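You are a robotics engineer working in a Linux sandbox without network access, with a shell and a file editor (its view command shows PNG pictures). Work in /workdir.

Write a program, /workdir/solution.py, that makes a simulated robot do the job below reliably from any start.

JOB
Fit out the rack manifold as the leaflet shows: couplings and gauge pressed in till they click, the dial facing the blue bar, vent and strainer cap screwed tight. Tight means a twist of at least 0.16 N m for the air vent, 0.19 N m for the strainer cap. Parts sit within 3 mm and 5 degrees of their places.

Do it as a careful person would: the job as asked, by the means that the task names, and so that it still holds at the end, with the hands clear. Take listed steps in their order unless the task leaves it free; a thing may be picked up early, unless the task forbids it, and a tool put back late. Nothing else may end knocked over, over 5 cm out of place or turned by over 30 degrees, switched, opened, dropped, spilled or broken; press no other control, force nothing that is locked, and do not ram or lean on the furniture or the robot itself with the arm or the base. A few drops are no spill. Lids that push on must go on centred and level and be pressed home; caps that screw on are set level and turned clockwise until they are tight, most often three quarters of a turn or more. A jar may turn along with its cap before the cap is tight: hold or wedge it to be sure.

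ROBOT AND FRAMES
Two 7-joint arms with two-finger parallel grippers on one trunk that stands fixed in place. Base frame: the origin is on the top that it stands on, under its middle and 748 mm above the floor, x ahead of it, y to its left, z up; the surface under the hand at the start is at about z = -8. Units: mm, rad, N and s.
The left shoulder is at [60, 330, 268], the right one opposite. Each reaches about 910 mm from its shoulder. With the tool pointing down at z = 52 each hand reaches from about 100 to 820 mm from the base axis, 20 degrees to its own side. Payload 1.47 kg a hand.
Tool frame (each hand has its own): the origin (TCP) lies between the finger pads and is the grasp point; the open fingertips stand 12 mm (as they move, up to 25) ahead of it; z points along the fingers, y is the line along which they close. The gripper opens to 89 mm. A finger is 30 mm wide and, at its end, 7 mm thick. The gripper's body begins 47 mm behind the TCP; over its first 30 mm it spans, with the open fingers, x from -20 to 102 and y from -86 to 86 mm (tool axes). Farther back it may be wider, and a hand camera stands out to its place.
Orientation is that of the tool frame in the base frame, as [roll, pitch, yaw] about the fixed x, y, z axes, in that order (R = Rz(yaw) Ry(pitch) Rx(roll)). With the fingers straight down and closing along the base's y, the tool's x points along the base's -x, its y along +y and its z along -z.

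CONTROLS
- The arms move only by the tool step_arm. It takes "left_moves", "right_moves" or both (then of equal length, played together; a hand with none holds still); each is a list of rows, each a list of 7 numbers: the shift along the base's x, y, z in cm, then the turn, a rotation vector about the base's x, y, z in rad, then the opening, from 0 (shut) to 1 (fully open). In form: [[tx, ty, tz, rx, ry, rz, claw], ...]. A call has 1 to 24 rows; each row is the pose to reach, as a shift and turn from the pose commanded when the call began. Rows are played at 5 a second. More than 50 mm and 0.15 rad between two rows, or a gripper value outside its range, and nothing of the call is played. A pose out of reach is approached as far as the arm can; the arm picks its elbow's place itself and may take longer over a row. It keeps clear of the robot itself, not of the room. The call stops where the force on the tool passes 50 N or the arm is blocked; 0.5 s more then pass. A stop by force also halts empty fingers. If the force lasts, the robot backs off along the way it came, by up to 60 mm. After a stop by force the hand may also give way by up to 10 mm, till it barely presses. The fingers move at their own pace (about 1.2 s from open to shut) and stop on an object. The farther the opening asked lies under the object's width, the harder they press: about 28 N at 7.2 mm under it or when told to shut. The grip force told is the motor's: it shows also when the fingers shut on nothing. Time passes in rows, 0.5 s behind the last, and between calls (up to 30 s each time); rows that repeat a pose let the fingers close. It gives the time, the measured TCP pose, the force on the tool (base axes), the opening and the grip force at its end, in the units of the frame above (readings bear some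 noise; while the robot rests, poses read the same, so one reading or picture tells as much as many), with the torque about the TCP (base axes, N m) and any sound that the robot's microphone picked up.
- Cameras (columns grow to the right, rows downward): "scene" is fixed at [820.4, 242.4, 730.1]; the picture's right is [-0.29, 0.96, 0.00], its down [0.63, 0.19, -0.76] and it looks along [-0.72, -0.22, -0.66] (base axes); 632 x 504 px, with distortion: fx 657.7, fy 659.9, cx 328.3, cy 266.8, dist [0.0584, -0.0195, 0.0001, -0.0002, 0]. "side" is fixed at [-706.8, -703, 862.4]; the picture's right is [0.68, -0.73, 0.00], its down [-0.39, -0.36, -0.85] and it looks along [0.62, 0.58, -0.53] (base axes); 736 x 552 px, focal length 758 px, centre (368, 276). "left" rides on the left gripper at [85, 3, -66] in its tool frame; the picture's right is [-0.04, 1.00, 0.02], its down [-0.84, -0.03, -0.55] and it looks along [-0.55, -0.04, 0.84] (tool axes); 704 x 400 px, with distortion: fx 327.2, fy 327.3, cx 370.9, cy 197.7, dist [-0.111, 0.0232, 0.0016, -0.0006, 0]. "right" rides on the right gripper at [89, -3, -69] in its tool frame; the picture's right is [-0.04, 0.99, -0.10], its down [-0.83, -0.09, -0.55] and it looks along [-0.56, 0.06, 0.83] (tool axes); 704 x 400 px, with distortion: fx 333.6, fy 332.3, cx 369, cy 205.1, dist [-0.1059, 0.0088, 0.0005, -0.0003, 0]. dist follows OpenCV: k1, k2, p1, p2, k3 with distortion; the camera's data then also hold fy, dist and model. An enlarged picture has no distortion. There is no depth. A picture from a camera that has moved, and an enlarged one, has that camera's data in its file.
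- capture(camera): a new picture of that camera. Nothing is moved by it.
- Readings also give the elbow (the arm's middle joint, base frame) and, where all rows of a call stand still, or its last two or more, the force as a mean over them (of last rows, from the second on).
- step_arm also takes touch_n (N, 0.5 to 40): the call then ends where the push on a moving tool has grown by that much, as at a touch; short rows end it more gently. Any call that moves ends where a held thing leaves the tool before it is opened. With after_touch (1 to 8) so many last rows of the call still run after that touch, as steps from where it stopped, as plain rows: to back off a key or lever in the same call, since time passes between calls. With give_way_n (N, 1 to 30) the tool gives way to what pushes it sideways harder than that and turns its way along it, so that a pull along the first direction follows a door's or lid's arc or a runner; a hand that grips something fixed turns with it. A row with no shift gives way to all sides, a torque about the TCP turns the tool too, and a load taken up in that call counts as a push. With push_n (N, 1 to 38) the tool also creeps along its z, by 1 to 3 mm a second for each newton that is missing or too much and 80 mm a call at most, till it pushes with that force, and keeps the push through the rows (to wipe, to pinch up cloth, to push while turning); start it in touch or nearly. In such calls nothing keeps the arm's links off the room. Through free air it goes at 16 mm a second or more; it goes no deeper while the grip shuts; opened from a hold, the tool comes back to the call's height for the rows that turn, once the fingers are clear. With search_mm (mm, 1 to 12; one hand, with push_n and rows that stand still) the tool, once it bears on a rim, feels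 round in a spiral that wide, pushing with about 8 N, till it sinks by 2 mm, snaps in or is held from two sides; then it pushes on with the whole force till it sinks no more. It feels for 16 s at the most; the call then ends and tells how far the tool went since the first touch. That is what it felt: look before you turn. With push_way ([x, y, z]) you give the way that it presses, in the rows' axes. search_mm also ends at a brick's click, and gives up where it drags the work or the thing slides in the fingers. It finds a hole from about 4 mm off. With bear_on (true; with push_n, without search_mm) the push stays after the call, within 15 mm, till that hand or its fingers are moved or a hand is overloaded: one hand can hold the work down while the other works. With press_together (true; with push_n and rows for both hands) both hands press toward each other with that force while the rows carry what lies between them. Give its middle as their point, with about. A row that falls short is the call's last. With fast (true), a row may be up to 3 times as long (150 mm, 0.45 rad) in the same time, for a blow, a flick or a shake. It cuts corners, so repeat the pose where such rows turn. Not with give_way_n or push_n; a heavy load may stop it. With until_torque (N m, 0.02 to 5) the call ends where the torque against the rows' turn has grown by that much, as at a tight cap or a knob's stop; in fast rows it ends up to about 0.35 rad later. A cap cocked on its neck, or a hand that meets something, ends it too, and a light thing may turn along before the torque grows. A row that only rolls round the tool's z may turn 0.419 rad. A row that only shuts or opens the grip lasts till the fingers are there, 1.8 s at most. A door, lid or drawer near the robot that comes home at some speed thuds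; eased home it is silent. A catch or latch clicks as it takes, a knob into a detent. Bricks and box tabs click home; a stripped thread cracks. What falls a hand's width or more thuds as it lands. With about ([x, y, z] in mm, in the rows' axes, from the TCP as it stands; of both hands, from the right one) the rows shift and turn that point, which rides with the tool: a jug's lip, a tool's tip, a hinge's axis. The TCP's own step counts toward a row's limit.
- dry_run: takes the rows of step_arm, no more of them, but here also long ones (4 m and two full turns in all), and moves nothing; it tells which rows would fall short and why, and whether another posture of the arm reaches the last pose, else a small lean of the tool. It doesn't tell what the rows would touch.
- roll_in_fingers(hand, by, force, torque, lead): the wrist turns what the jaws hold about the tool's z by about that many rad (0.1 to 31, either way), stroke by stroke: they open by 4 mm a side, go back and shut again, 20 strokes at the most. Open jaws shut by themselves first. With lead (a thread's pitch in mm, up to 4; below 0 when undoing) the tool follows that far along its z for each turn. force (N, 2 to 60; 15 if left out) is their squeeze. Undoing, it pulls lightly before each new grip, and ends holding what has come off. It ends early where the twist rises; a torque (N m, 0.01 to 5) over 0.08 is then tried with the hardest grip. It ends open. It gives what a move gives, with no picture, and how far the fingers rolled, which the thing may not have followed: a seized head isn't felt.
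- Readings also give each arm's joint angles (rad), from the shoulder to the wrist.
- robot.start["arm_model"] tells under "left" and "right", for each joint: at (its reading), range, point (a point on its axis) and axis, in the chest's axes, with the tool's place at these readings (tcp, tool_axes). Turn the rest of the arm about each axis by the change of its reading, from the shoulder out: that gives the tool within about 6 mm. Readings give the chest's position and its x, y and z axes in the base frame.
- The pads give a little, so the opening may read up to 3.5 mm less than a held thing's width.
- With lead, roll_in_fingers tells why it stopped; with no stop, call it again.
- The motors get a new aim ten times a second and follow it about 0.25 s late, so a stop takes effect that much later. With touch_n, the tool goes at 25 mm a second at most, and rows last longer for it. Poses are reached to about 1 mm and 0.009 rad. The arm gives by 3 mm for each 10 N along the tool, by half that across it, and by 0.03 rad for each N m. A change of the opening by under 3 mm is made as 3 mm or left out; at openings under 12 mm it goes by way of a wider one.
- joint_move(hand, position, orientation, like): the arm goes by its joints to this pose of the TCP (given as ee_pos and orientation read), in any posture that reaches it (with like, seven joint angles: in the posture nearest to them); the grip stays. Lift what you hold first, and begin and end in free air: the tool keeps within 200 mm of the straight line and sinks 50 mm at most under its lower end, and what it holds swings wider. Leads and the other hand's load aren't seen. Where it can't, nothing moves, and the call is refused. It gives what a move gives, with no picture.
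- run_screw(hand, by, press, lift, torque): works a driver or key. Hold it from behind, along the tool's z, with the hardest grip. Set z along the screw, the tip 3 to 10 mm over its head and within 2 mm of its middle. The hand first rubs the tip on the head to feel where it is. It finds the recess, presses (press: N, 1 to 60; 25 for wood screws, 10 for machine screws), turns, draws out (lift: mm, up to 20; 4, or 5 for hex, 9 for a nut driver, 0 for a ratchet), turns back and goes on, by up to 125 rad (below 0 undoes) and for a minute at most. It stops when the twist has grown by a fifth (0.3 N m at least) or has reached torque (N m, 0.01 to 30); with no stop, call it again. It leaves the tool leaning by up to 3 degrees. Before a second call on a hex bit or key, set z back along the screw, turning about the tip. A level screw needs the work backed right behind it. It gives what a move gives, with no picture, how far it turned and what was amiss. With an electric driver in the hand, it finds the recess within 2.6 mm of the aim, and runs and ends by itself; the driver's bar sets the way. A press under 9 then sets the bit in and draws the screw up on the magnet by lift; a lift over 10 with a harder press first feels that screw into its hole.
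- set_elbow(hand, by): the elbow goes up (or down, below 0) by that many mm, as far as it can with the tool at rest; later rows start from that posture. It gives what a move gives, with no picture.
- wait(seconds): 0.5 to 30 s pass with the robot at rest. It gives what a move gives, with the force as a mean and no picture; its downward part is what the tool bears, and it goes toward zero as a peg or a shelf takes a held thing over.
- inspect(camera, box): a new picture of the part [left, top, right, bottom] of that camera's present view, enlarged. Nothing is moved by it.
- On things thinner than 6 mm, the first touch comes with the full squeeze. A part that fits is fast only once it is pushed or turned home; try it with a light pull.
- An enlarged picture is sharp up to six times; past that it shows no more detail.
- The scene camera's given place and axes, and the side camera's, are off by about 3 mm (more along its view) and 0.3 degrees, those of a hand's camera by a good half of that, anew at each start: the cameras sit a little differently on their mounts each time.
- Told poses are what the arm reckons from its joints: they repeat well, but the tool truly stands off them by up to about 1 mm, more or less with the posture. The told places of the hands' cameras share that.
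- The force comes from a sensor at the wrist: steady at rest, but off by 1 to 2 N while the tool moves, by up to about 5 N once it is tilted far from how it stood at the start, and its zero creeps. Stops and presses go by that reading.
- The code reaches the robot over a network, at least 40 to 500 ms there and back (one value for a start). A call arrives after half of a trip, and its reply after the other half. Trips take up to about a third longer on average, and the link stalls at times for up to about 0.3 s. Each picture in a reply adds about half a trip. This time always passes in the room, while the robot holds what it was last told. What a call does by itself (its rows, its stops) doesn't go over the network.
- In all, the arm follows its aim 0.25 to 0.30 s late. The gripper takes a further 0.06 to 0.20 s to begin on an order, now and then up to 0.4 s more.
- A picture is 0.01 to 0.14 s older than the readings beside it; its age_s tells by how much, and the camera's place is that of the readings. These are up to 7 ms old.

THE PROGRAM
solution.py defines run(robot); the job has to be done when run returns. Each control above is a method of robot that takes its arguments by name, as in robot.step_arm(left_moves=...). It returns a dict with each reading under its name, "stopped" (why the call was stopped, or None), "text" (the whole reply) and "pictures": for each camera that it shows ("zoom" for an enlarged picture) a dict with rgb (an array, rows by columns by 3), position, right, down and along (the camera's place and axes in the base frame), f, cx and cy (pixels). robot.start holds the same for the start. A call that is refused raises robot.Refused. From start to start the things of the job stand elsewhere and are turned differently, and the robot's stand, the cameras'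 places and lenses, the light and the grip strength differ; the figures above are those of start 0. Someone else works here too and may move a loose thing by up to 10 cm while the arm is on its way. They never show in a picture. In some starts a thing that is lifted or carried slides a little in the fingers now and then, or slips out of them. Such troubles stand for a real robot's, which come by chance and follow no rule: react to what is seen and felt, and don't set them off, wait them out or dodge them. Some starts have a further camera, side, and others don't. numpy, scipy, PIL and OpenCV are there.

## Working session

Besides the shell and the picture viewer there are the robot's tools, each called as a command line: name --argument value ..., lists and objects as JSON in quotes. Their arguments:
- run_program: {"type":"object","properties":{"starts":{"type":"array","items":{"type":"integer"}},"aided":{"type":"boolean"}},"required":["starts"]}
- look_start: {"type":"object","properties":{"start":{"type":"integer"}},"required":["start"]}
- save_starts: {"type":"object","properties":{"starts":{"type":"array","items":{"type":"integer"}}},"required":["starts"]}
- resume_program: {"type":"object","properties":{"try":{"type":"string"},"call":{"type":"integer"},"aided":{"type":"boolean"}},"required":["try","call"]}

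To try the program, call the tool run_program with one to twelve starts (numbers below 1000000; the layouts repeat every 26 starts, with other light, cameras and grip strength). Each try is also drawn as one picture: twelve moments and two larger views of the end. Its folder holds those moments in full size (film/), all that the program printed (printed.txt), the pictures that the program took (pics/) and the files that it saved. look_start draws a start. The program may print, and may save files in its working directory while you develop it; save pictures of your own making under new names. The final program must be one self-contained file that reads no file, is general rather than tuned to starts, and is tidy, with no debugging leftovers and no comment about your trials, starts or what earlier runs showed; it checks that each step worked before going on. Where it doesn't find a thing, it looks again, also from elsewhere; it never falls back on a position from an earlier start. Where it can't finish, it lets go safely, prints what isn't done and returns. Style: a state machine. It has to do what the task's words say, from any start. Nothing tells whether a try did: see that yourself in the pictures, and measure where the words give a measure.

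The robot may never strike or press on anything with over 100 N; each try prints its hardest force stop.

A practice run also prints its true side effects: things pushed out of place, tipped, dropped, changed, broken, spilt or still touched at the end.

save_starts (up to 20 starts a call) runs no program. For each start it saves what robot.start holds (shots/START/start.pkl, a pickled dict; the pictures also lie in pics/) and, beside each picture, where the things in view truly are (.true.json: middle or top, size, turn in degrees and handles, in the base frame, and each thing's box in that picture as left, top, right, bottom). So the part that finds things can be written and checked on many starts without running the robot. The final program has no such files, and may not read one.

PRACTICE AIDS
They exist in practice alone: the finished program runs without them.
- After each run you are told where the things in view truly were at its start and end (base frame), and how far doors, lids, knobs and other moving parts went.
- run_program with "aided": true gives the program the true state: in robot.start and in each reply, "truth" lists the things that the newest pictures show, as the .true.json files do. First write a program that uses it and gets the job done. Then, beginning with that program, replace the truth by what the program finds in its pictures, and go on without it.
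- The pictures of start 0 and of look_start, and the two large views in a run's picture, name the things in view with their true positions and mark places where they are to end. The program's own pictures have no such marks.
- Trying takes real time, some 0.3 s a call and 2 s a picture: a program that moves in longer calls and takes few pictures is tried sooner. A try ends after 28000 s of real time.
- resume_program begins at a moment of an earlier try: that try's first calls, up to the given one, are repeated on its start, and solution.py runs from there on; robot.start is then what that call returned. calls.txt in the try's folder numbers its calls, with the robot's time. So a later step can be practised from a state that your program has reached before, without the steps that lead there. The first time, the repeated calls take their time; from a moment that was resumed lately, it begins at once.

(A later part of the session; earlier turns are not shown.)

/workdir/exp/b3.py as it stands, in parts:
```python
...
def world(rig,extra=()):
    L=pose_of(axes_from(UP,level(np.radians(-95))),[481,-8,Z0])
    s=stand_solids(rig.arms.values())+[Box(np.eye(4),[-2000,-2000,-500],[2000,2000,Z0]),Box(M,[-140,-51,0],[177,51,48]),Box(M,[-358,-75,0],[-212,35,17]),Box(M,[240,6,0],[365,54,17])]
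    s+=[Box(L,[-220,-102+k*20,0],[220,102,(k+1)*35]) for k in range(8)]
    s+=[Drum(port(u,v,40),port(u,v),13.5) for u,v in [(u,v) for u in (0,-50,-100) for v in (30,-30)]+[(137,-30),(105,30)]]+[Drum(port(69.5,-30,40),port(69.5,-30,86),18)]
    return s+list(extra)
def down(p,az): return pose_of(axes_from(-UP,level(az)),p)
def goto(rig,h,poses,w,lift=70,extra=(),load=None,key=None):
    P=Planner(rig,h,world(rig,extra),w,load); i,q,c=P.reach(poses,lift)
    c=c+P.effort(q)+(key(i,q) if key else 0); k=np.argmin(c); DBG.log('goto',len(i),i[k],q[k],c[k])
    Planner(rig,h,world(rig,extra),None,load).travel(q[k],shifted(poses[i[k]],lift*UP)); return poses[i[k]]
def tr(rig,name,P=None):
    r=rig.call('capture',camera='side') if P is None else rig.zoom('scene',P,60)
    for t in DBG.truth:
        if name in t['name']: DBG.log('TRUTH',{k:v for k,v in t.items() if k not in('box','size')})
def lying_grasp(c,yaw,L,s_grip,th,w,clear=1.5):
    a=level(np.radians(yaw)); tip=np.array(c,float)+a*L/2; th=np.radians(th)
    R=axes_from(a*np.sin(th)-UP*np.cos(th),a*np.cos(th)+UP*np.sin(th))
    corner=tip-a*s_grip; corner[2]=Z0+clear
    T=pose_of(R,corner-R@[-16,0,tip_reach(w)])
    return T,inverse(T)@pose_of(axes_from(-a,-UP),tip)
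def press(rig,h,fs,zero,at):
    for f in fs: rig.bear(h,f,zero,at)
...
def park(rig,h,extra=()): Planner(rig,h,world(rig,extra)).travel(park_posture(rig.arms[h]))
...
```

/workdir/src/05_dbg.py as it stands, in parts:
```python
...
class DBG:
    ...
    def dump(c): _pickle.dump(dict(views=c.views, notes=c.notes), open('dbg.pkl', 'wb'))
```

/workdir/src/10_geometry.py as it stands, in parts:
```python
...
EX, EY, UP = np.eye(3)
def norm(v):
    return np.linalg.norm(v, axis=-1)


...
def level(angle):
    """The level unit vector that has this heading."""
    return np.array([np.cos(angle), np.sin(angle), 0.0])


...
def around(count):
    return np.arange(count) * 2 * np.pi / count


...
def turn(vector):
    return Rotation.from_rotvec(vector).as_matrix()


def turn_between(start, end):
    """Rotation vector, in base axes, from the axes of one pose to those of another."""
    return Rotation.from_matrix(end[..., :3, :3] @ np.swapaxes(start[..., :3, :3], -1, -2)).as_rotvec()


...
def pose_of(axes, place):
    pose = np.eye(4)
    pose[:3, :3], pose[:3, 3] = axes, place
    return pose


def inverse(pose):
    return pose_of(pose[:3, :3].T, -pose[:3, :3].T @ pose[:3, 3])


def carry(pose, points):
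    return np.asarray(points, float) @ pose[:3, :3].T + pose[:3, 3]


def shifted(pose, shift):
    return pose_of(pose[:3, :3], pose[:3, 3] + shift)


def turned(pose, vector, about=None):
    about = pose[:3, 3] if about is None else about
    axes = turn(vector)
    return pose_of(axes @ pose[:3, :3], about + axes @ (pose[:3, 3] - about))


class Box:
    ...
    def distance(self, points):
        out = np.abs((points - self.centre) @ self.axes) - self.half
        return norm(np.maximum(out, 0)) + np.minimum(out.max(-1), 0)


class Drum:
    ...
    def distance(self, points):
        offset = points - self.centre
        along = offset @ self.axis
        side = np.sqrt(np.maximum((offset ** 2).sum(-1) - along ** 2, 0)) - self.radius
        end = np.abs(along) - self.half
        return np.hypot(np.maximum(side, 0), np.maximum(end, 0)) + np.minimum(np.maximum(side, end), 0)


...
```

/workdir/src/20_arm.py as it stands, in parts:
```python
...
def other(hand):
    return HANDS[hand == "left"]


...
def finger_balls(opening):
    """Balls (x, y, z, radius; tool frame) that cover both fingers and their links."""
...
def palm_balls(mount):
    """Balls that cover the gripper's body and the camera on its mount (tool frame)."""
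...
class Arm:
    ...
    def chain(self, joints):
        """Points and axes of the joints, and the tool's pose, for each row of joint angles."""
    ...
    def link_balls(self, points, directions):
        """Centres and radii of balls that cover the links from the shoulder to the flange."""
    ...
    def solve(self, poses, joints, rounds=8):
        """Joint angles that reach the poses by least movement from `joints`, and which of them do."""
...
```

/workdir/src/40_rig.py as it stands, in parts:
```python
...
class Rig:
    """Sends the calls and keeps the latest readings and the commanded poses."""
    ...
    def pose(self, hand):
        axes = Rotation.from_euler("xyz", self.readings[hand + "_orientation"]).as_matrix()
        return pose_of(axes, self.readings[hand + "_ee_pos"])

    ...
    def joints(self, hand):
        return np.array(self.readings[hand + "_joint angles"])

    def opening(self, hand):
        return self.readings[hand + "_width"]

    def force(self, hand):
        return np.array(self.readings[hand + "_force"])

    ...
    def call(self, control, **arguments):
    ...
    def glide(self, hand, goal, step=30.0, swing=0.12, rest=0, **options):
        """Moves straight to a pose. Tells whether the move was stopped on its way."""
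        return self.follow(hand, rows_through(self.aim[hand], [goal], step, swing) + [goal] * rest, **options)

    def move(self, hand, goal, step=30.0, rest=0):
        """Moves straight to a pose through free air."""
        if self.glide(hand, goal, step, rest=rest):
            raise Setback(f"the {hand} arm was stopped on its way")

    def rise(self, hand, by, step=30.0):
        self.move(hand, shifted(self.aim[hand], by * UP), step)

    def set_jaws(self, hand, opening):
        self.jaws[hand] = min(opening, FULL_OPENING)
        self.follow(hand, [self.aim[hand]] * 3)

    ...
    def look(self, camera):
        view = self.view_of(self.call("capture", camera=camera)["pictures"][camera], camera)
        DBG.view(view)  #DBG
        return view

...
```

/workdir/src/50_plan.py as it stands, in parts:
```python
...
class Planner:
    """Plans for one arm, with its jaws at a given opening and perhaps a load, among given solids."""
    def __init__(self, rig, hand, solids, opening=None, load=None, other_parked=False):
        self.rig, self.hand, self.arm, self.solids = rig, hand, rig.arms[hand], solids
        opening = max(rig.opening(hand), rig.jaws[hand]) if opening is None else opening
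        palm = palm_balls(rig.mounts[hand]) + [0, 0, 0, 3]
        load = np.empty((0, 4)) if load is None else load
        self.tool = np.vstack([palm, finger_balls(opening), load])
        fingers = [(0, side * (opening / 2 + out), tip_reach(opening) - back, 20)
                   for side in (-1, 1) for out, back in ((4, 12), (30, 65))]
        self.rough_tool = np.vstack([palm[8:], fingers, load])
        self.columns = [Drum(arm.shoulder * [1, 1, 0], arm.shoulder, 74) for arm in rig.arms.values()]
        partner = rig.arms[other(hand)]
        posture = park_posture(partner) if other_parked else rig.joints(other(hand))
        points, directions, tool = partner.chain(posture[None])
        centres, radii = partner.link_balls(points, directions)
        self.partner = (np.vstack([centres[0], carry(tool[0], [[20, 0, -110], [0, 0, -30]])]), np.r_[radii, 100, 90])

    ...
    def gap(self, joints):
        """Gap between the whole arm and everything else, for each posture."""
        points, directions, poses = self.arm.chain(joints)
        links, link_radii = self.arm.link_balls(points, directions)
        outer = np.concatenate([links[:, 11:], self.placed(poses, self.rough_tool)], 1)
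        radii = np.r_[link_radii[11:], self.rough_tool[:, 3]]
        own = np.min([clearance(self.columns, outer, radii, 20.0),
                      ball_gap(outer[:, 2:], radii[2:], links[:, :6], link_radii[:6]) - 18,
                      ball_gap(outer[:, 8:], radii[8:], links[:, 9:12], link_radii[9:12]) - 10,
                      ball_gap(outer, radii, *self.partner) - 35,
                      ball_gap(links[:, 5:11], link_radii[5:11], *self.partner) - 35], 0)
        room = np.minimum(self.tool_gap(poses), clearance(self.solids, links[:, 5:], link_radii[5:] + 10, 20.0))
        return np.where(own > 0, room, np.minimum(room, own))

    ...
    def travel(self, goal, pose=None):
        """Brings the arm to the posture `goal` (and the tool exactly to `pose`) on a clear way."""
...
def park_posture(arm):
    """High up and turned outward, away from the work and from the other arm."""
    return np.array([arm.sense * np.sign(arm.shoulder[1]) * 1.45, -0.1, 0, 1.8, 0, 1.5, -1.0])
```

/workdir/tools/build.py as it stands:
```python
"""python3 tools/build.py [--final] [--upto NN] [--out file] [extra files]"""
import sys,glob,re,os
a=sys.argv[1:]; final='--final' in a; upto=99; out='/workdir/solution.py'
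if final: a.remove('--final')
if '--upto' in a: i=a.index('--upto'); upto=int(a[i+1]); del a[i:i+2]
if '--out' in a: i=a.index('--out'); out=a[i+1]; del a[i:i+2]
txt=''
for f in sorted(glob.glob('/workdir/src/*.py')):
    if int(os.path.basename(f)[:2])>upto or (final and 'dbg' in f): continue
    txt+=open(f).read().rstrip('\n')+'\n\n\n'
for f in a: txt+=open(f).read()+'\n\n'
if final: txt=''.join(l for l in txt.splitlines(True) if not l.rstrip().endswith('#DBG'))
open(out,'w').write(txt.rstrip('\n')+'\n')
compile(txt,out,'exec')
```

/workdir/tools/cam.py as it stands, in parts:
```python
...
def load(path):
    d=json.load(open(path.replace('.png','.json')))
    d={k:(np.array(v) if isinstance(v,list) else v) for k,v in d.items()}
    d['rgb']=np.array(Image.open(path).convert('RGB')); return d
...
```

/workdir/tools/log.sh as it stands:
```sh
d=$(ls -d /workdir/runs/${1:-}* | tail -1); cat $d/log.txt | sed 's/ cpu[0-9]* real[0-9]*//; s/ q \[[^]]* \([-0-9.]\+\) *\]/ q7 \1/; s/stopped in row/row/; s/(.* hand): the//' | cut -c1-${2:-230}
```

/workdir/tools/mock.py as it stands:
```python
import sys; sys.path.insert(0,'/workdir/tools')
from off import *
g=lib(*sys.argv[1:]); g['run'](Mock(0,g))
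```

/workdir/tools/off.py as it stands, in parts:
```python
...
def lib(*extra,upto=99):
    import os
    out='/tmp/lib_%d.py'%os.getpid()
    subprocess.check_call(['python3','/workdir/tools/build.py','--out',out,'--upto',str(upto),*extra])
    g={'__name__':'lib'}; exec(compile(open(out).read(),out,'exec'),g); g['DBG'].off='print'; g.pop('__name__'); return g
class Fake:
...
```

resume_program --try "014_start0" --call 41 --aided true

```text
start 0: the program crashed; ended at 158 s after 59 calls; force stops 1, the hardest at 62 N; side effects: mf vent is still touched; picture: runs/018_start0/film.png
truly, at the start (base frame, mm): mesh strainer middle [165.0, -204.0, 16.0], turned 114.0 degrees; blue port coupling middle [120.0, 71.0, 3.0], turned 153.0 degrees; blue port coupling middle [263.0, 164.0, 3.0], turned 79.0 degrees; blue port coupling middle [106.0, -14.0, 3.0], turned 46.0 degrees; red port coupling middle [318.0, 253.0, 3.0], turned 46.0 degrees; red port coupling middle [269.0, 379.0, 3.0], turned 96.0 degrees; red port coupling middle [39.0, 236.0, 3.0], turned 109.0 degrees; strainer cap middle [97.0, -213.0, 4.0], turned -113.0 degrees; air vent middle [200.0, -343.0, 5.0], turned -55.0 degrees; push-in gauge middle [62.0, -134.0, 2.0], turned -7.0 degrees; manifold leaflet middle [481.0, -8.0, 128.0], turned -95.0 degrees; thread tape roll middle [577.0, 299.0, -1.0], turned -106.0 degrees
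truly, at the end (base frame, mm): blue port coupling middle [120.0, 71.0, 3.0], turned 153.0 degrees; blue port coupling middle [263.0, 164.0, 3.0], turned 79.0 degrees; blue port coupling middle [106.0, -14.0, 3.0], turned 46.0 degrees; red port coupling middle [318.0, 253.0, 3.0], turned 46.0 degrees; red port coupling middle [269.0, 379.0, 3.0], turned 96.0 degrees; red port coupling middle [39.0, 236.0, 3.0], turned 109.0 degrees; strainer cap middle [200.0, -157.0, 85.0], turned 67.0 degrees; air vent middle [292.0, -627.0, 5.0], turned 109.0 degrees; push-in gauge middle [265.0, -188.0, 82.0], turned -58.0 degrees
Traceback (most recent call last):
  File "solution.py", line 808, in run
    rig.set_jaws(h,45); goto(rig,h,[G],45,70,X); rig.move(h,G,10); rig.set_jaws(h,12); rig.look(h); rig.rise(h,150); tr(rig,'vent')
                                                 ~~~~~~~~^^^^^^^^
  File "solution.py", line 480, in move
    raise Setback(f"the {hand} arm was stopped on its way")
<run_path>.Setback: the right arm was stopped on its way
```

```bash
cd /workdir && sh tools/log.sh "" 200 | grep -v "joint.*q7 [-0-9.]* *$"; ls $(ls -d runs/* | tail -1)/pics | grep png | tr '\n' ' '
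```

```text
[1 55s]   . step_ l  [205.5, -162.5, 154.3] F [0.6, 0.3, 1.0] T [-0.09, 0.05, 0.04] w 58.9 0.0 q7 0.28  
[1 55s] goto 2 11 [ 0.49 -0.1   1.1   2.52  0.44  0.3  -0.47] 1.9
[5 65s]   . step_ l  [60.7, -142.8, 21.6] F [-0.4, -0.8, -0.7] T [0.07, -0.04, 0.03] w 58.9 0.0 q7 0.46  
[6 67s]   . step_ l  [60.4, -143.0, 21.8] F [-0.6, -0.9, -1.0] T [0.07, -0.02, 0.02] w 45.0 27.5 q7 0.46  
[7 69s]   . step_ l  [60.8, -143.1, 171.5] F [-0.4, -0.9, -1.9] T [0.07, -0.03, 0.02] w 45.0 28.7 q7 -0.61  
[7 69s] goto 115 1 [-0.05 -0.12 -0.07  2.44 -0.44  1.03  2.25] 0.68
[11 80s]   . step_ l  [403.9, 443.5, 22.6] F [0.5, 0.3, 0.6] T [-0.12, 0.04, 0.05] w 45.0 27.7 q7 2.43  
[12 82s]   . step_ l  [403.7, 443.5, 22.5] F [0.4, 0.1, 1.4] T [-0.1, 0.03, 0.03] w 58.9 0.0 q7 2.43  
[13 84s]   . step_ l  [403.2, 443.9, 122.7] F [0.2, 0.3, 1.1] T [-0.1, 0.0, 0.02] w 58.9 0.1 q7 2.26  
[14 84s] TRUTH {'name': 'push-in gauge', 'centre': [408.0, 435.0, 2.0], 'yaw': -151.0, 'tilt': 90, 'foot_top_z': [-8.0, 13.0]}
[15 85s]   . step_ l  [403.4, 444.0, 122.5] F [0.3, 0.3, 1.2] T [-0.1, 0.02, 0.02] w 62.0 0.1 q7 2.26  
[15 85s] goto 9 0 [-1.8   0.28  0.95  2.49  0.81  1.03 -2.5 ] 1.37
[18 94s]   . step_ l  [392.8, 462.4, 20.0] F [-2.0, -2.5, -2.8] T [-0.09, -0.32, 0.38] w 62.0 0.1 q7 -2.57  
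[19 96s]   . step_ l  [392.7, 462.4, 20.2] F [-2.1, -2.3, -2.8] T [-0.07, -0.3, 0.37] w 45.0 27.9 q7 -2.57  
[21 99s]   . step_ l  [392.8, 463.2, 170.3] F [-1.7, -2.4, -3.7] T [-0.08, -0.3, 0.34] w 45.0 28.0 q7 -2.47  
[22 99s] TRUTH {'name': 'push-in gauge', 'centre': [408.0, 436.0, 152.0], 'yaw': -151.0, 'tilt': 90, 'foot_top_z': [142.0, 163.0]}
[22 99s] goto 104 14 [0.7  0.38 0.28 1.79 0.57 1.11 1.19] 0.87
[27 111s]   . step_ l  [278.8, -178.5, 128.2] F [0.2, -0.3, -1.6] T [0.01, 0.09, -0.01] w 45.0 27.8 q7 1.14  
[29 111s] TRUTH {'name': 'push-in gauge', 'centre': [263.0, -188.0, 97.0], 'yaw': -60.0, 'tilt': 1, 'foot_top_z': [58.0, 136.0]}
[30 113s]   . step_ l {'touch_n': 3} [279.9, -178.2, 123.0] F [0.8, -0.4, -0.1] T [0.08, 0.06, -0.04] w 45.0 27.8 q7 1.13 row 8  force on the tool changed by as much as was asked; the commanded pose n
[31 115s]   . step_ l  [279.6, -178.5, 123.0] F [2.0, 0.6, 2.1] T [0.09, 0.03, -0.03] w 45.0 27.5 q7 1.14  
[32 116s]   . step_ l  [280.2, -177.7, 121.1] F [0.1, -1.6, -2.3] T [-0.11, 0.09, 0.02] w 45.0 28.1 q7 1.13  
[33 118s]   . step_ l  [280.0, -178.0, 119.5] F [0.0, -1.9, -0.8] T [-0.07, 0.07, 0.01] w 45.0 27.8 q7 1.14  
[35 118s] TRUTH {'name': 'push-in gauge', 'centre': [264.0, -187.0, 88.0], 'yaw': -60.0, 'tilt': 1, 'foot_top_z': [49.0, 127.0]}
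[36 120s]   . step_ l  [279.7, -177.6, 118.9] F [0.2, -0.3, -0.4] T [0.01, 0.07, -0.01] w 56.1 0.0 q7 1.15  
[37 120s] TRUTH {'name': 'push-in gauge', 'centre': [265.0, -188.0, 82.0], 'yaw': -58.0, 'tilt': 0, 'foot_top_z': [43.0, 121.0]}
[38 121s]   . step_ l  [279.4, -176.7, 189.0] F [0.0, -0.4, -1.1] T [0.01, 0.1, -0.03] w 56.1 0.1 q7 1.22  
[39 121s] TRUTH {'name': 'push-in gauge', 'centre': [265.0, -188.0, 82.0], 'yaw': -58.0, 'tilt': 0, 'foot_top_z': [43.0, 121.0]}
[43 131s]   . step_ r  [112.0, -760.3, 346.4] F [0.4, -0.1, -0.2] T [0.02, 0.06, 0.0] w 43.1 0.1 q7 -1.  
[43 131s] goto 12 1 [-0.63 -0.58  0.09  2.82  0.27  1.46  0.29] 2.23
[45 137s]   . step_ r  [206.2, -352.0, 23.5] F [0.1, 0.8, -0.9] T [-0.01, 0.08, 0.03] w 43.1 0.1 q7 0.18  
[46 139s]   . step_ r  [206.2, -352.0, 23.5] F [-0.1, 0.7, -1.0] T [0.0, 0.07, 0.01] w 26.7 27.7 q7 0.18  
[47 141s]   . step_ r  [206.0, -352.3, 173.4] F [-0.2, 0.8, -2.0] T [0.0, 0.05, 0.01] w 26.7 27.4 q7 0.33  
[47 141s] goto 245 30 [-0.35  0.14 -0.3   2.17 -0.49  1.22 -0.75] 0.86
[49 147s]   . step_ r  [310.2, -646.4, 23.7] F [-0.7, 0.5, 0.2] T [-0.02, -0.08, 0.03] w 26.7 27.8 q7 -0.64  
[50 148s]   . step_ r  [310.1, -646.3, 23.7] F [-1.0, 0.3, 0.0] T [-0.02, -0.07, 0.02] w 43.7 0.3 q7 -0.64  
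[51 150s]   . step_ r  [310.6, -645.5, 123.7] F [-0.9, 0.5, -0.6] T [-0.08, -0.04, 0.06] w 43.7 0.1 q7 -0.73  
[52 150s] TRUTH {'name': 'air vent', 'centre': [291.0, -626.0, 5.0], 'yaw': 110.0, 'tilt': 90, 'foot_top_z': [-12.0, 22.0]}
[53 151s]   . step_ r  [310.8, -645.7, 123.3] F [-1.0, 0.6, -0.8] T [-0.08, -0.04, 0.06] w 43.7 0.0 q7 -0.73  
[53 151s] goto 8 0 [-2.37  0.35  0.98  2.44  0.87  0.92 -2.44] 1.51
[56 158s]   . step_ r  [283.6, -659.2, 42.1] F [-0.4, -1.5, 5.6] T [0.11, 0.15, 0.09] w 45.9 0.1 q7 -2.46 row 7  force on the tool passed its limit at 62 N (the readings are from after the stop); the 
051_zoom.png 052_left.png 053_right.png 054_scene.png 073_side.png 081_left.png 083_side.png 091_left.png 092_zoom.png 098_left.png 099_zoom.png 102_zoom.png 104_zoom.png 120_side.png 
```

```bash
cd /workdir && cat > exp/e10.py <<'EOF'
def run(robot):
    rig=Rig(robot); X=[Drum([200,-157,60],[200,-157,95],22)]; h='right'
    Pg=np.array([264.7,-187.7,54.8]); X2=X+[Drum(Pg,Pg+UP*68,24)]
    P=np.array([206.7,-224.8,54.8])
    G,hold=lying_grasp([291.5,-626.5,5.3],20,51,33,55,27)
    rig.set_jaws(h,45); goto(rig,h,[G],45,70,X2); rig.look(h); rig.glide(h,G,5,touch_n=4); rig.set_jaws(h,12); rig.look(h); rig.rise(h,150); tr(rig,'vent')
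    D=goto(rig,h,[pose_of(turn(UP*a),P+UP*3)@inverse(hold) for a in around(24)],27,50,X2)
    rig.move(h,D,10,rest=2); rig.look(h); tr(rig,'vent',P); zero=rig.force(h)
    rig.glide(h,shifted(D,[0,0,-14]),step=1,touch_n=3); press(rig,h,(4,4,4,4),zero,P); rig.look(h); tr(rig,'vent',P)
    rig.set_jaws(h,36); tr(rig,'vent',P); rig.rise(h,60); tr(rig,'vent',P)
    park(rig,h,X2); h='left'; rig.set_jaws(h,40)
    G=goto(rig,h,[down([*P[:2],54.8+20+24],a) for a in around(24)],40,50,X2,key=lambda i,q:np.abs(q[:,6]-1))
    rig.glide(h,G,5,touch_n=4); rig.set_jaws(h,12); tr(rig,'vent',P)
    r=rig.call('roll_in_fingers',hand=h,by=25,force=20,torque=.25,lead=1); rig.aim[h]=rig.pose(h); rig.jaws[h]=rig.opening(h); tr(rig,'vent',P)
    rig.rise(h,80); rig.set_jaws(h,40); X.append(Drum(P,P+UP*45,14))
    G=goto(rig,h,[down([*Pg[:2],43+45+24],np.radians(-58)+a) for a in around(2)],40,50,X)
    rig.glide(h,G,5,touch_n=4); zero=rig.force(h); rig.set_jaws(h,8); tr(rig,'gauge',Pg)
    press(rig,h,(0,5,10,0,-4,-4,-4),zero,Pg); tr(rig,'gauge',Pg)
EOF
python3 tools/mock.py exp/b3.py exp/e10.py 2>&1| grep -v '^  \.' | tail -8; python3 tools/build.py exp/b3.py exp/e10.py; sed -n 88,96p runs/018_start0/calls.txt
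```

```text
  File "/tmp/lib_3020.py", line 753, in goto
    c=c+P.effort(q)+(key(i,q) if key else 0); k=np.argmin(c); DBG.log('goto',len(i),i[k],q[k],c[k])
                                                ~~~~~~~~~^^^
    return _wrapfunc(a, 'argmin', axis=axis, out=out, **kwds)
    return bound(*args, **kwds)
ValueError: attempt to get argmin of an empty sequence
88 134.0 s joint_move
89 137.3 s step_arm
90 139.2 s step_arm
91 140.9 s step_arm
92 143.3 s joint_move
93 146.6 s step_arm
94 148.3 s step_arm
95 149.8 s step_arm
96 149.9 s capture
```

```bash
cd /workdir && sed -i "3i\\    if abs(rig.joints('left')[0]+1.45)>.3: park(rig,'left')" exp/e10.py; python3 tools/mock.py exp/b3.py exp/e10.py 2>&1| grep -v '^  \.' | tail -8; python3 tools/build.py exp/b3.py exp/e10.py
```

```text
  File "/tmp/lib_3043.py", line 753, in goto
    c=c+P.effort(q)+(key(i,q) if key else 0); k=np.argmin(c); DBG.log('goto',len(i),i[k],q[k],c[k])
                                                ~~~~~~~~~^^^
    return _wrapfunc(a, 'argmin', axis=axis, out=out, **kwds)
    return bound(*args, **kwds)
ValueError: attempt to get argmin of an empty sequence
```

resume_program --try "018_start0" --call 96 --aided true

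```text
start 0: the program crashed; ended at 190 s after 31 calls; force stops 0; side effects: none; picture: runs/019_start0/film.png
truly, at the start (base frame, mm): mesh strainer middle [165.0, -204.0, 16.0], turned 114.0 degrees; blue port coupling middle [120.0, 71.0, 3.0], turned 153.0 degrees; blue port coupling middle [263.0, 164.0, 3.0], turned 79.0 degrees; blue port coupling middle [106.0, -14.0, 3.0], turned 46.0 degrees; red port coupling middle [318.0, 253.0, 3.0], turned 46.0 degrees; red port coupling middle [269.0, 379.0, 3.0], turned 96.0 degrees; red port coupling middle [39.0, 236.0, 3.0], turned 109.0 degrees; strainer cap middle [97.0, -213.0, 4.0], turned -113.0 degrees; air vent middle [200.0, -343.0, 5.0], turned -55.0 degrees; push-in gauge middle [62.0, -134.0, 2.0], turned -7.0 degrees; manifold leaflet middle [481.0, -8.0, 128.0], turned -95.0 degrees; thread tape roll middle [577.0, 299.0, -1.0], turned -106.0 degrees
truly, at the end (base frame, mm): blue port coupling middle [120.0, 71.0, 3.0], turned 153.0 degrees; blue port coupling middle [263.0, 164.0, 3.0], turned 79.0 degrees; blue port coupling middle [106.0, -14.0, 3.0], turned 46.0 degrees; red port coupling middle [318.0, 253.0, 3.0], turned 46.0 degrees; red port coupling middle [269.0, 379.0, 3.0], turned 96.0 degrees; red port coupling middle [39.0, 236.0, 3.0], turned 109.0 degrees; strainer cap middle [200.0, -157.0, 85.0], turned 67.0 degrees; air vent middle [206.0, -226.0, 76.0], turned 136.0 degrees; push-in gauge middle [265.0, -188.0, 82.0], turned -58.0 degrees
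Traceback (most recent call last):
  File "solution.py", line 803, in run
    G=goto(rig,h,[down([*P[:2],54.8+20+24],a) for a in around(24)],40,50,X2,key=lambda i,q:np.abs(q[:,6]-1))
  File "solution.py", line 753, in goto
    c=c+P.effort(q)+(key(i,q) if key else 0); k=np.argmin(c); DBG.log('goto',len(i),i[k],q[k],c[k])
                                                ~~~~~~~~~^^^
ValueError: attempt to get argmin of an empty sequence
```

```bash
cd /workdir && sh tools/log.sh "" 260 | grep -v "joint.*q7 [-0-9.]* *$"; ls $(ls -d runs/* | tail -1)/pics | grep png | tr '\n' ' '
```

```text
[1 152s]   . step_ r  [310.6, -645.8, 123.1] F [-1.1, 0.6, -0.6] T [-0.1, -0.06, 0.06] w 43.7 0.1 q7 -0.73  
[1 152s] goto 9 0 [-2.38  0.25  0.96  2.52  0.94  0.97 -2.51] 1.75
[5 160s]   . step_ r {'touch_n': 4} [274.3, -632.9, 20.3] F [1.2, -0.2, 0.4] T [0.02, 0.15, 0.08] w 43.7 0.0 q7 -2.61  
[6 162s]   . step_ r  [274.2, -632.8, 20.3] F [1.0, -0.3, 0.4] T [0.04, 0.15, 0.1] w 25.7 28.1 q7 -2.6  
[8 164s]   . step_ r  [274.2, -632.4, 170.7] F [1.2, -0.2, -0.4] T [0.0, 0.16, 0.07] w 25.7 27.3 q7 -2.43  
[9 164s] TRUTH {'name': 'air vent', 'centre': [292.0, -626.0, 155.0], 'yaw': 109.0, 'tilt': 90, 'foot_top_z': [139.0, 172.0]}
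[9 164s] goto 44 14 [ 0.55 -0.3   0.03  2.58  0.04  1.47  0.03] 0.95
[12 171s]   . step_ r  [219.8, -217.1, 101.7] F [-1.3, 0.2, -0.5] T [0.01, -0.17, 0.06] w 25.7 27.4 q7 0.03  
[15 174s]   . step_ r {'touch_n': 3} [220.0, -216.7, 99.1] F [-1.8, -0.1, 1.0] T [0.04, -0.24, 0.05] w 25.7 28.6 q7 0.03 row 5  force on the tool changed by as much as was asked; the commanded pose now lies on the row's lin 
[16 175s]   . step_ r  [219.6, -216.7, 98.9] F [-0.9, 0.1, 3.0] T [0.08, -0.32, 0.04] w 25.7 27.3 q7 0.03  
[17 176s]   . step_ r  [219.6, -216.7, 98.9] F [-0.9, 0.0, 2.8] T [0.09, -0.3, 0.03] w 25.7 28.0 q7 0.03  
[18 178s]   . step_ r  [219.6, -216.7, 98.9] F [-0.8, 0.0, 3.0] T [0.1, -0.29, 0.03] w 25.7 27.7 q7 0.03  
[19 179s]   . step_ r  [220.2, -217.2, 98.8] F [-1.5, 0.9, 3.4] T [0.06, -0.29, 0.08] w 25.7 27.7 q7 0.02  
[22 182s]   . step_ r  [220.4, -217.4, 98.6] F [-1.2, 0.1, 0.4] T [-0.01, -0.13, 0.05] w 36.0 0.0 q7 0.02  
[24 183s]   . step_ r  [219.5, -217.9, 158.3] F [-1.2, 0.3, -0.3] T [-0.05, -0.1, 0.06] w 36.0 0.1 q7 0.03  
[25 183s] TRUTH {'name': 'air vent', 'centre': [206.0, -226.0, 76.0], 'yaw': 136.0, 'tilt': 0, 'foot_top_z': [50.0, 101.0]}
[28 190s]   . step_ l  [112.6, 760.9, 346.8] F [-0.5, -0.3, 0.3] T [0.06, -0.07, 0.01] w 40.0 0.1 q7 -1.  
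121_side.png 122_left.png 123_right.png 124_scene.png 128_right.png 132_right.png 134_side.png 139_right.png 140_zoom.png 147_right.png 148_zoom.png 150_zoom.png 152_zoom.png 
```

```bash
cd /workdir && sed -i 's/\*self.partner) - 35/*self.partner) - 15/' src/50_plan.py && cat > exp/e11.py <<'EOF'
def run(robot):
    rig=Rig(robot); X=[Drum([200,-157,60],[200,-157,95],22)]
    if rig.joints('right')[0]>0: park(rig,'right')
    Pg=np.array([264.7,-187.7,54.8]); X2=X+[Drum(Pg,Pg+UP*68,24)]
    P=np.array([206.2,-225.6,54.8])
    h='left'; rig.set_jaws(h,40)
    G=goto(rig,h,[down([*P[:2],54.8+20+24],a) for a in around(24)],40,50,X2,key=lambda i,q:np.abs(q[:,6]-1))
    rig.glide(h,G,5,touch_n=4); rig.set_jaws(h,12); tr(rig,'vent')
    r=rig.call('roll_in_fingers',hand=h,by=25,force=20,torque=.25,lead=1); rig.aim[h]=rig.pose(h); rig.jaws[h]=rig.opening(h); tr(rig,'vent')
    rig.rise(h,80); rig.set_jaws(h,40); X.append(Drum(P,P+UP*45,14))
    G=goto(rig,h,[down([*Pg[:2],43+45+24],np.radians(-58)+a) for a in around(2)],40,50,X)
    rig.glide(h,G,5,touch_n=4); zero=rig.force(h); rig.set_jaws(h,8); tr(rig,'gauge',Pg)
    press(rig,h,(0,5,10,15,20,0,-4),zero,Pg); tr(rig,'gauge',Pg)
EOF
python3 tools/mock.py exp/b3.py exp/e11.py 2>&1| grep -v '^  \.' | tail -3; python3 tools/build.py exp/b3.py exp/e11.py; tail -2 runs/019_start0/calls.txt
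```

```text
    return bound(*args, **kwds)
ValueError: attempt to get argmin of an empty sequence
126 188.0 s joint_move
127 190.4 s step_arm
```

resume_program --try "019_start0" --call 127 --aided true

```text
start 0: the program crashed; ended at 193 s after 4 calls; force stops 0; side effects: none; picture: runs/020_start0/film.png
truly, at the start (base frame, mm): mesh strainer middle [165.0, -204.0, 16.0], turned 114.0 degrees; blue port coupling middle [120.0, 71.0, 3.0], turned 153.0 degrees; blue port coupling middle [263.0, 164.0, 3.0], turned 79.0 degrees; blue port coupling middle [106.0, -14.0, 3.0], turned 46.0 degrees; red port coupling middle [318.0, 253.0, 3.0], turned 46.0 degrees; red port coupling middle [269.0, 379.0, 3.0], turned 96.0 degrees; red port coupling middle [39.0, 236.0, 3.0], turned 109.0 degrees; strainer cap middle [97.0, -213.0, 4.0], turned -113.0 degrees; air vent middle [200.0, -343.0, 5.0], turned -55.0 degrees; push-in gauge middle [62.0, -134.0, 2.0], turned -7.0 degrees; manifold leaflet middle [481.0, -8.0, 128.0], turned -95.0 degrees; thread tape roll middle [577.0, 299.0, -1.0], turned -106.0 degrees
truly, at the end (base frame, mm): blue port coupling middle [120.0, 71.0, 3.0], turned 153.0 degrees; blue port coupling middle [263.0, 164.0, 3.0], turned 79.0 degrees; blue port coupling middle [106.0, -14.0, 3.0], turned 46.0 degrees; red port coupling middle [318.0, 253.0, 3.0], turned 46.0 degrees; red port coupling middle [269.0, 379.0, 3.0], turned 96.0 degrees; red port coupling middle [39.0, 236.0, 3.0], turned 109.0 degrees; strainer cap middle [200.0, -157.0, 85.0], turned 67.0 degrees; air vent middle [206.0, -226.0, 76.0], turned 136.0 degrees; push-in gauge middle [265.0, -188.0, 82.0], turned -58.0 degrees
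Traceback (most recent call last):
  File "solution.py", line 797, in run
    G=goto(rig,h,[down([*P[:2],54.8+20+24],a) for a in around(24)],40,50,X2,key=lambda i,q:np.abs(q[:,6]-1))
  File "solution.py", line 753, in goto
    c=c+P.effort(q)+(key(i,q) if key else 0); k=np.argmin(c); DBG.log('goto',len(i),i[k],q[k],c[k])
                                                ~~~~~~~~~^^^
ValueError: attempt to get argmin of an empty sequence
```

```bash
cd /workdir && sh tools/log.sh "" 260 | grep -v "joint.*q7 [-0-9.]* *$"; ls $(ls -d runs/* | tail -1)/pics | grep png | tr '\n' ' '
```

```text
[1 192s]   . step_ l  [113.1, 760.7, 346.9] F [-0.5, -0.3, 0.3] T [0.04, -0.07, 0.01] w 40.0 0.1 q7 -1.  
159_left.png 160_right.png 161_scene.png 
```

```bash
cd /workdir && cat > exp/e12.py <<'EOF'
def run(robot):
    import pickle
    rig=Rig(robot); rec=[]
    def rays(h,base,angs,sw):
        for a in angs:
          for z,t in ((100,0),(20,0),(20,.5)):
            A=rig.aim[h]; d=level(a); rows=[]
            for r in np.linspace(260,99,24):
                T=turned(pose_of(A[:3,:3],np.array([*base,z])+d*r),np.cross(UP,d)*t)
                rows.append([*((T-A)[:3,3]/10).tolist(),*turn_between(A,T).tolist(),.45])
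            rec.append((h,base,a,z,t,sw,A,rig.joints(h),rig.joints(other(h)),robot.dry_run(**{h+'_moves':rows})['text'] if hasattr(robot,'dry_run') else ''))
    park(rig,'right'); goto(rig,'left',[down([260,0,250],np.pi)],40,10)
    for sw in (-.7,-1.45,-2.3):
        q=park_posture(rig.arms['right']); q[0]=sw; Planner(rig,'right',world(rig)).travel(q)
        rays('left',(60,-330),(.2,.6,1.,1.5),sw)
    park(rig,'right'); rays('left',(60,330),(-.2,-1),0)
    park(rig,'left'); goto(rig,'right',[down([260,0,250],np.pi)],40,10)
    rays('right',(60,330),(-.2,-.6,-1.,-1.5),-1.45); rays('right',(60,-330),(.2,1),0)
    pickle.dump(rec,open('rec.pkl','wb'))
EOF
(cd /tmp; python3 /workdir/tools/mock.py /workdir/exp/b3.py /workdir/exp/e12.py 2>&1| grep -v '^  \.' | tail -3); python3 tools/build.py exp/b3.py exp/e12.py
```

```text
goto 8 0 [ 1.03 -0.3   0.    2.26  0.    1.19 -2.12] 0.06617116173561878
goto 8 0 [ 0.8  -0.31  0.2   2.26  0.06  1.19 -2.17] 0.2988046037339064
```

run_program --starts '[0]' --aided true

```text
start 0: the program ran to its end; ended at 38 s after 72 calls; force stops 0; side effects: none; picture: runs/021_start0/film.png
truly, at the start (base frame, mm): mesh strainer middle [165.0, -204.0, 16.0], turned 114.0 degrees; blue port coupling middle [120.0, 71.0, 3.0], turned 153.0 degrees; blue port coupling middle [263.0, 164.0, 3.0], turned 79.0 degrees; blue port coupling middle [106.0, -14.0, 3.0], turned 46.0 degrees; red port coupling middle [318.0, 253.0, 3.0], turned 46.0 degrees; red port coupling middle [269.0, 379.0, 3.0], turned 96.0 degrees; red port coupling middle [39.0, 236.0, 3.0], turned 109.0 degrees; strainer cap middle [97.0, -213.0, 4.0], turned -113.0 degrees; air vent middle [200.0, -343.0, 5.0], turned -55.0 degrees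; push-in gauge middle [62.0, -134.0, 2.0], turned -7.0 degrees; manifold leaflet middle [481.0, -8.0, 128.0], turned -95.0 degrees; thread tape roll middle [577.0, 299.0, -1.0], turned -106.0 degrees
truly, at the end (base frame, mm): mesh strainer middle [165.0, -204.0, 16.0], turned 114.0 degrees; blue port coupling middle [120.0, 71.0, 3.0], turned 153.0 degrees; blue port coupling middle [263.0, 164.0, 3.0], turned 79.0 degrees; blue port coupling middle [106.0, -14.0, 3.0], turned 46.0 degrees; red port coupling middle [318.0, 253.0, 3.0], turned 46.0 degrees; red port coupling middle [269.0, 379.0, 3.0], turned 96.0 degrees; red port coupling middle [39.0, 236.0, 3.0], turned 109.0 degrees; strainer cap middle [97.0, -213.0, 4.0], turned -113.0 degrees; air vent middle [200.0, -343.0, 5.0], turned -55.0 degrees; push-in gauge middle [62.0, -134.0, 2.0], turned -7.0 degrees; manifold leaflet middle [481.0, -8.0, 128.0], turned -95.0 degrees
```

```bash
cd /workdir && cat > /tmp/t.py <<'EOF'
import sys,glob,re; sys.path.insert(0,'/workdir/tools')
from off import *
globals().update(lib('exp/b3.py'))
rig=Rig(Fake(0)); rec=pickle.load(open(sorted(glob.glob('/workdir/runs/*/rec.pkl'))[-1],'rb'))
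print(rec[0][-1][:500])
for h,base,a,z,t,sw,A,q,qo,txt in rec:
    m=re.search(r'\(row (\d+): ([^;]*); short by ([\d.]+)',txt)
    r=np.linspace(260,99,24)[int(m[1])-1] if m else 92
    d=level(a); arm=rig.arms[h]; qq=q[None]
    for rr in np.linspace(260,r+3.5,6): qq=arm.solve(turned(pose_of(A[:3,:3],np.array([*base,z])+d*rr),np.cross(UP,d)*t)[None],qq,30)[0]
    P,D,T=arm.chain(qq); C,R=arm.link_balls(P,D); pb=np.vstack([palm_balls(rig.mounts[h]),finger_balls(40)]); C=np.vstack([C[0],carry(T[0],pb[:,:3])]); R=np.r_[R,pb[:,3]]
    o=rig.arms[other(h)]; Co,Ro=o.link_balls(*o.chain(qo[None])[:2]); Co=Co[0]
    if sw==0: Co,Ro=C[:5],R[:5]
    G=norm(C[11:,None]-Co)-R[11:,None]-Ro; k=np.unravel_index(G.argmin(),G.shape)
    gc=Drum([*base,0],[*base,268],50).distance(C[11:])-R[11:]
    print(h[0],base[1],sw,a,z,t,'r',round(r),(m[2][-22:],m[3]) if m else '', 'balls',k[0]+11,k[1],round(G.min()),'col',gc.argmin()+11,round(gc.min()),'q4,6',qq[0,[3,5]])
EOF
python3 /tmp/t.py
```

```text
left hand would fall short: row 14, 15, 16, 17, 18, 19, 20, 21, 22, 23, 24 (row 14: the arm would meet the other arm; short by 5.0 mm and 0.0 rad; no clear posture reaches the last pose from here)
l -330 -0.7 0.2 100 0 r 169 ('uld meet the other arm', '5.0') balls 16 2 18 col 37 14 q4,6 [1.35 1.05]
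l -330 -0.7 0.2 20 0 r 176 (" meet the robot's body", '7.0') balls 16 1 18 col 37 21 q4,6 [1.38 0.9 ]
l -330 -0.7 0.2 20 0.5 r 120 (" meet the robot's body", '5.0') balls 16 1 55 col 37 14 q4,6 [1.3  1.04]
l -330 -0.7 0.6 100 0 r 162 ('uld meet the other arm', '10.0') balls 32 1 1 col 37 36 q4,6 [1.72 0.9 ]
l -330 -0.7 0.6 20 0 r 162 ('uld meet the other arm', '7.0') balls 17 1 -3 col 37 36 q4,6 [1.75 0.74]
l -330 -0.7 0.6 20 0.5 r 113 (" meet the robot's body", '4.0') balls 16 1 52 col 81 33 q4,6 [1.8  0.65]
l -330 -0.7 1.0 100 0 r 176 ('uld meet the other arm', '4.0') balls 17 3 9 col 106 73 q4,6 [2.02 0.8 ]
l -330 -0.7 1.0 20 0 r 169 ('uld meet the other arm', '7.0') balls 17 1 1 col 106 67 q4,6 [2.03 0.62]
l -330 -0.7 1.0 20 0.5 r 120 (" meet the robot's body", '8.0') balls 18 1 70 col 81 37 q4,6 [2.1  0.31]
l -330 -0.7 1.5 100 0 r 155 ('uld meet the other arm', '9.0') balls 17 3 1 col 106 40 q4,6 [2.08 0.79]
l -330 -0.7 1.5 20 0 r 148 ('uld meet the other arm', '7.0') balls 17 1 1 col 106 33 q4,6 [2.08 0.6 ]
l -330 -0.7 1.5 20 0.5 r 260 (" meet the robot's body", '57.0') balls 106 1 189 col 106 176 q4,6 [ 2.85 -0.45]
l -330 -1.45 0.2 100 0 r 176 ('uld meet the other arm', '7.0') balls 17 3 9 col 37 21 q4,6 [1.35 1.05]
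l -330 -1.45 0.2 20 0 r 176 ('uld meet the other arm', '7.0') balls 17 1 8 col 37 21 q4,6 [1.38 0.9 ]
l -330 -1.45 0.2 20 0.5 r 120 (" meet the robot's body", '5.0') balls 16 1 57 col 37 14 q4,6 [1.3  1.04]
l -330 -1.45 0.6 100 0 r 162 ('uld meet the other arm', '6.0') balls 17 3 2 col 37 36 q4,6 [1.72 0.91]
l -330 -1.45 0.6 20 0 r 148 ('uld meet the other arm', '10.0') balls 17 1 -7 col 37 24 q4,6 [1.73 0.75]
l -330 -1.45 0.6 20 0.5 r 113 (" meet the robot's body", '4.0') balls 18 1 73 col 81 33 q4,6 [1.8  0.65]
l -330 -1.45 1.0 100 0 r 148 ('uld meet the other arm', '3.0') balls 17 3 9 col 106 46 q4,6 [1.93 0.83]
l -330 -1.45 1.0 20 0 r 141 (" meet the robot's body", '7.0') balls 17 1 11 col 106 40 q4,6 [1.93 0.66]
l -330 -1.45 1.0 20 0.5 r 120 (" meet the robot's body", '8.0') balls 32 1 98 col 81 37 q4,6 [2.1  0.31]
l -330 -1.45 1.5 100 0 r 148 (" meet the robot's body", '4.0') balls 17 4 41 col 106 33 q4,6 [2.06 0.79]
l -330 -1.45 1.5 20 0 r 148 (" meet the robot's body", '7.0') balls 17 0 47 col 106 33 q4,6 [2.08 0.6 ]
l -330 -1.45 1.5 20 0.5 r 260 (" meet the robot's body", '57.0') balls 106 1 225 col 106 176 q4,6 [ 2.85 -0.45]
l -330 -2.3 0.2 100 0 r 169 ('uld meet the other arm', '8.0') balls 17 3 33 col 37 14 q4,6 [1.35 1.05]
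l -330 -2.3 0.2 20 0 r 176 (" meet the robot's body", '7.0') balls 17 1 48 col 37 21 q4,6 [1.38 0.9 ]
l -330 -2.3 0.2 20 0.5 r 120 (" meet the robot's body", '5.0') balls 37 0 83 col 37 14 q4,6 [1.3  1.04]
l -330 -2.3 0.6 100 0 r 134 ('uld meet the other arm', '5.0') balls 17 4 27 col 37 13 q4,6 [1.67 0.93]
l -330 -2.3 0.6 20 0 r 134 (" meet the robot's body", '8.0') balls 17 0 33 col 37 13 q4,6 [1.7  0.76]
l -330 -2.3 0.6 20 0.5 r 113 (" meet the robot's body", '4.0') balls 37 0 100 col 81 33 q4,6 [1.8  0.65]
l -330 -2.3 1.0 100 0 r 127 (" meet the robot's body", '6.0') balls 17 4 20 col 106 27 q4,6 [1.86 0.86]
l -330 -2.3 1.0 20 0 r 141 (" meet the robot's body", '7.0') balls 17 0 40 col 106 40 q4,6 [1.93 0.66]
l -330 -2.3 1.0 20 0.5 r 120 (" meet the robot's body", '8.0') balls 30 0 125 col 81 37 q4,6 [2.1  0.31]
l -330 -2.3 1.5 100 0 r 141 (" meet the robot's body", '10.0') balls 17 4 36 col 106 26 q4,6 [2.03 0.8 ]
l -330 -2.3 1.5 20 0 r 148 (" meet the robot's body", '7.0') balls 17 0 47 col 106 33 q4,6 [2.08 0.6 ]
l -330 -2.3 1.5 20 0.5 r 260 (" meet the robot's body", '57.0') balls 106 0 228 col 106 176 q4,6 [ 2.85 -0.45]
l 330 0 -0.2 100 0 r 169 (" meet the robot's body", '9.0') balls 12 4 22 col 37 11 q4,6 [3.18 1.13]
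l 330 0 -0.2 20 0 r 176 (" meet the robot's body", '7.0') balls 16 0 2 col 16 8 q4,6 [3.25 0.48]
l 330 0 -0.2 20 0.5 r 120 (" meet the robot's body", '5.0') balls 12 4 53 col 37 11 q4,6 [3.01 0.88]
l 330 0 -1 100 0 r 134 ('(1 is at the shoulder)', '6.0') balls 16 0 -4 col 16 32 q4,6 [3.28 1.37]
l 330 0 -1 20 0 r 176 (" meet the robot's body", '5.0') balls 16 0 0 col 16 5 q4,6 [3.27 0.44]
l 330 0 -1 20 0.5 r 120 (" meet the robot's body", '8.0') balls 12 4 52 col 47 37 q4,6 [3.02 0.87]
r 330 -1.45 -0.2 100 0 r 176 ('uld meet the other arm', '5.0') balls 17 3 9 col 37 18 q4,6 [1.34 1.07]
r 330 -1.45 -0.2 20 0 r 176 ('uld meet the other arm', '6.0') balls 17 1 8 col 37 18 q4,6 [1.38 0.92]
r 330 -1.45 -0.2 20 0.5 r 120 (" meet the robot's body", '5.0') balls 37 1 59 col 37 12 q4,6 [1.32 0.99]
r 330 -1.45 -0.6 100 0 r 162 ('uld meet the other arm', '5.0') balls 17 3 2 col 37 35 q4,6 [1.72 0.92]
r 330 -1.45 -0.6 20 0 r 148 ('uld meet the other arm', '10.0') balls 17 1 -8 col 37 23 q4,6 [1.72 0.77]
r 330 -1.45 -0.6 20 0.5 r 113 (" meet the robot's body", '4.0') balls 18 1 73 col 47 33 q4,6 [1.82 0.59]
r 330 -1.45 -1.0 100 0 r 141 ('uld meet the other arm', '10.0') balls 34 1 0 col 72 40 q4,6 [1.9  0.85]
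r 330 -1.45 -1.0 20 0 r 141 (" meet the robot's body", '6.0') balls 17 1 10 col 72 40 q4,6 [1.93 0.68]
r 330 -1.45 -1.0 20 0.5 r 120 (" meet the robot's body", '8.0') balls 34 1 85 col 47 37 q4,6 [2.12 0.23]
r 330 -1.45 -1.5 100 0 r 148 (" meet the robot's body", '4.0') balls 34 0 38 col 72 33 q4,6 [2.05 0.81]
r 330 -1.45 -1.5 20 0 r 148 (" meet the robot's body", '7.0') balls 17 0 48 col 72 33 q4,6 [2.08 0.62]
r 330 -1.45 -1.5 20 0.5 r 260 (" meet the robot's body", '55.0') balls 72 1 225 col 72 176 q4,6 [ 2.86 -0.45]
r -330 0 0.2 100 0 r 169 (" meet the robot's body", '9.0') balls 12 4 20 col 37 7 q4,6 [3.19 1.09]
r -330 0 0.2 20 0 r 176 (" meet the robot's body", '7.0') balls 16 0 0 col 16 6 q4,6 [3.26 0.45]
r -330 0 0.2 20 0.5 r 120 (" meet the robot's body", '5.0') balls 12 4 52 col 37 8 q4,6 [3.02 0.87]
r -330 0 1 100 0 r 134 ('(1 is at the shoulder)', '5.0') balls 16 0 -3 col 16 32 q4,6 [3.28 1.38]
r -330 0 1 20 0 r 176 (" meet the robot's body", '7.0') balls 16 0 1 col 16 8 q4,6 [3.26 0.45]
r -330 0 1 20 0.5 r 120 (" meet the robot's body", '8.0') balls 12 3 49 col 81 37 q4,6 [3.02 0.87]
```

```bash
cd /workdir && sed -i 's/\*self.partner) - 15/*self.partner) - 14/; s/arm.shoulder, 74)/arm.shoulder, 70)/; s/\* 1.45, -0.1, 0, 1.8, 0, 1.5, -1.0/* 2.3, -0.05, 0, 1.65, 0, 1.7, -1.0/' src/50_plan.py && sed -i "s/if rig.joints('right')\[0\]>0: park/park/" exp/e11.py && python3 tools/mock.py exp/b3.py exp/e11.py 2>&1| grep -v '^  \.' | tail -3; python3 tools/build.py exp/b3.py exp/e11.py
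```

```text
    reply = getattr(self.robot, control)(**arguments)
            ~~~~~~~^^^^^^^^^^^^^^^^^^^^^
AttributeError: 'Mock' object has no attribute 'roll_in_fingers'
```

resume_program --try "019_start0" --call 127 --aided true

```text
start 0: the program ran to its end; ended at 297 s after 29 calls; force stops 0; side effects: mf gauge is still touched; picture: runs/022_start0/film.png
truly, at the start (base frame, mm): mesh strainer middle [165.0, -204.0, 16.0], turned 114.0 degrees; blue port coupling middle [120.0, 71.0, 3.0], turned 153.0 degrees; blue port coupling middle [263.0, 164.0, 3.0], turned 79.0 degrees; blue port coupling middle [106.0, -14.0, 3.0], turned 46.0 degrees; red port coupling middle [318.0, 253.0, 3.0], turned 46.0 degrees; red port coupling middle [269.0, 379.0, 3.0], turned 96.0 degrees; red port coupling middle [39.0, 236.0, 3.0], turned 109.0 degrees; strainer cap middle [97.0, -213.0, 4.0], turned -113.0 degrees; air vent middle [200.0, -343.0, 5.0], turned -55.0 degrees; push-in gauge middle [62.0, -134.0, 2.0], turned -7.0 degrees; manifold leaflet middle [481.0, -8.0, 128.0], turned -95.0 degrees; thread tape roll middle [577.0, 299.0, -1.0], turned -106.0 degrees
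truly, at the end (base frame, mm): blue port coupling middle [120.0, 71.0, 3.0], turned 153.0 degrees; blue port coupling middle [263.0, 164.0, 3.0], turned 79.0 degrees; blue port coupling middle [106.0, -14.0, 3.0], turned 46.0 degrees; red port coupling middle [318.0, 253.0, 3.0], turned 46.0 degrees; red port coupling middle [269.0, 379.0, 3.0], turned 96.0 degrees; red port coupling middle [39.0, 236.0, 3.0], turned 109.0 degrees; strainer cap middle [200.0, -157.0, 85.0], turned 67.0 degrees; air vent middle [206.0, -226.0, 72.0], turned 66.0 degrees; push-in gauge middle [264.0, -188.0, 84.0], turned -58.0 degrees; manifold leaflet middle [481.0, -8.0, 128.0], turned -95.0 degrees
```

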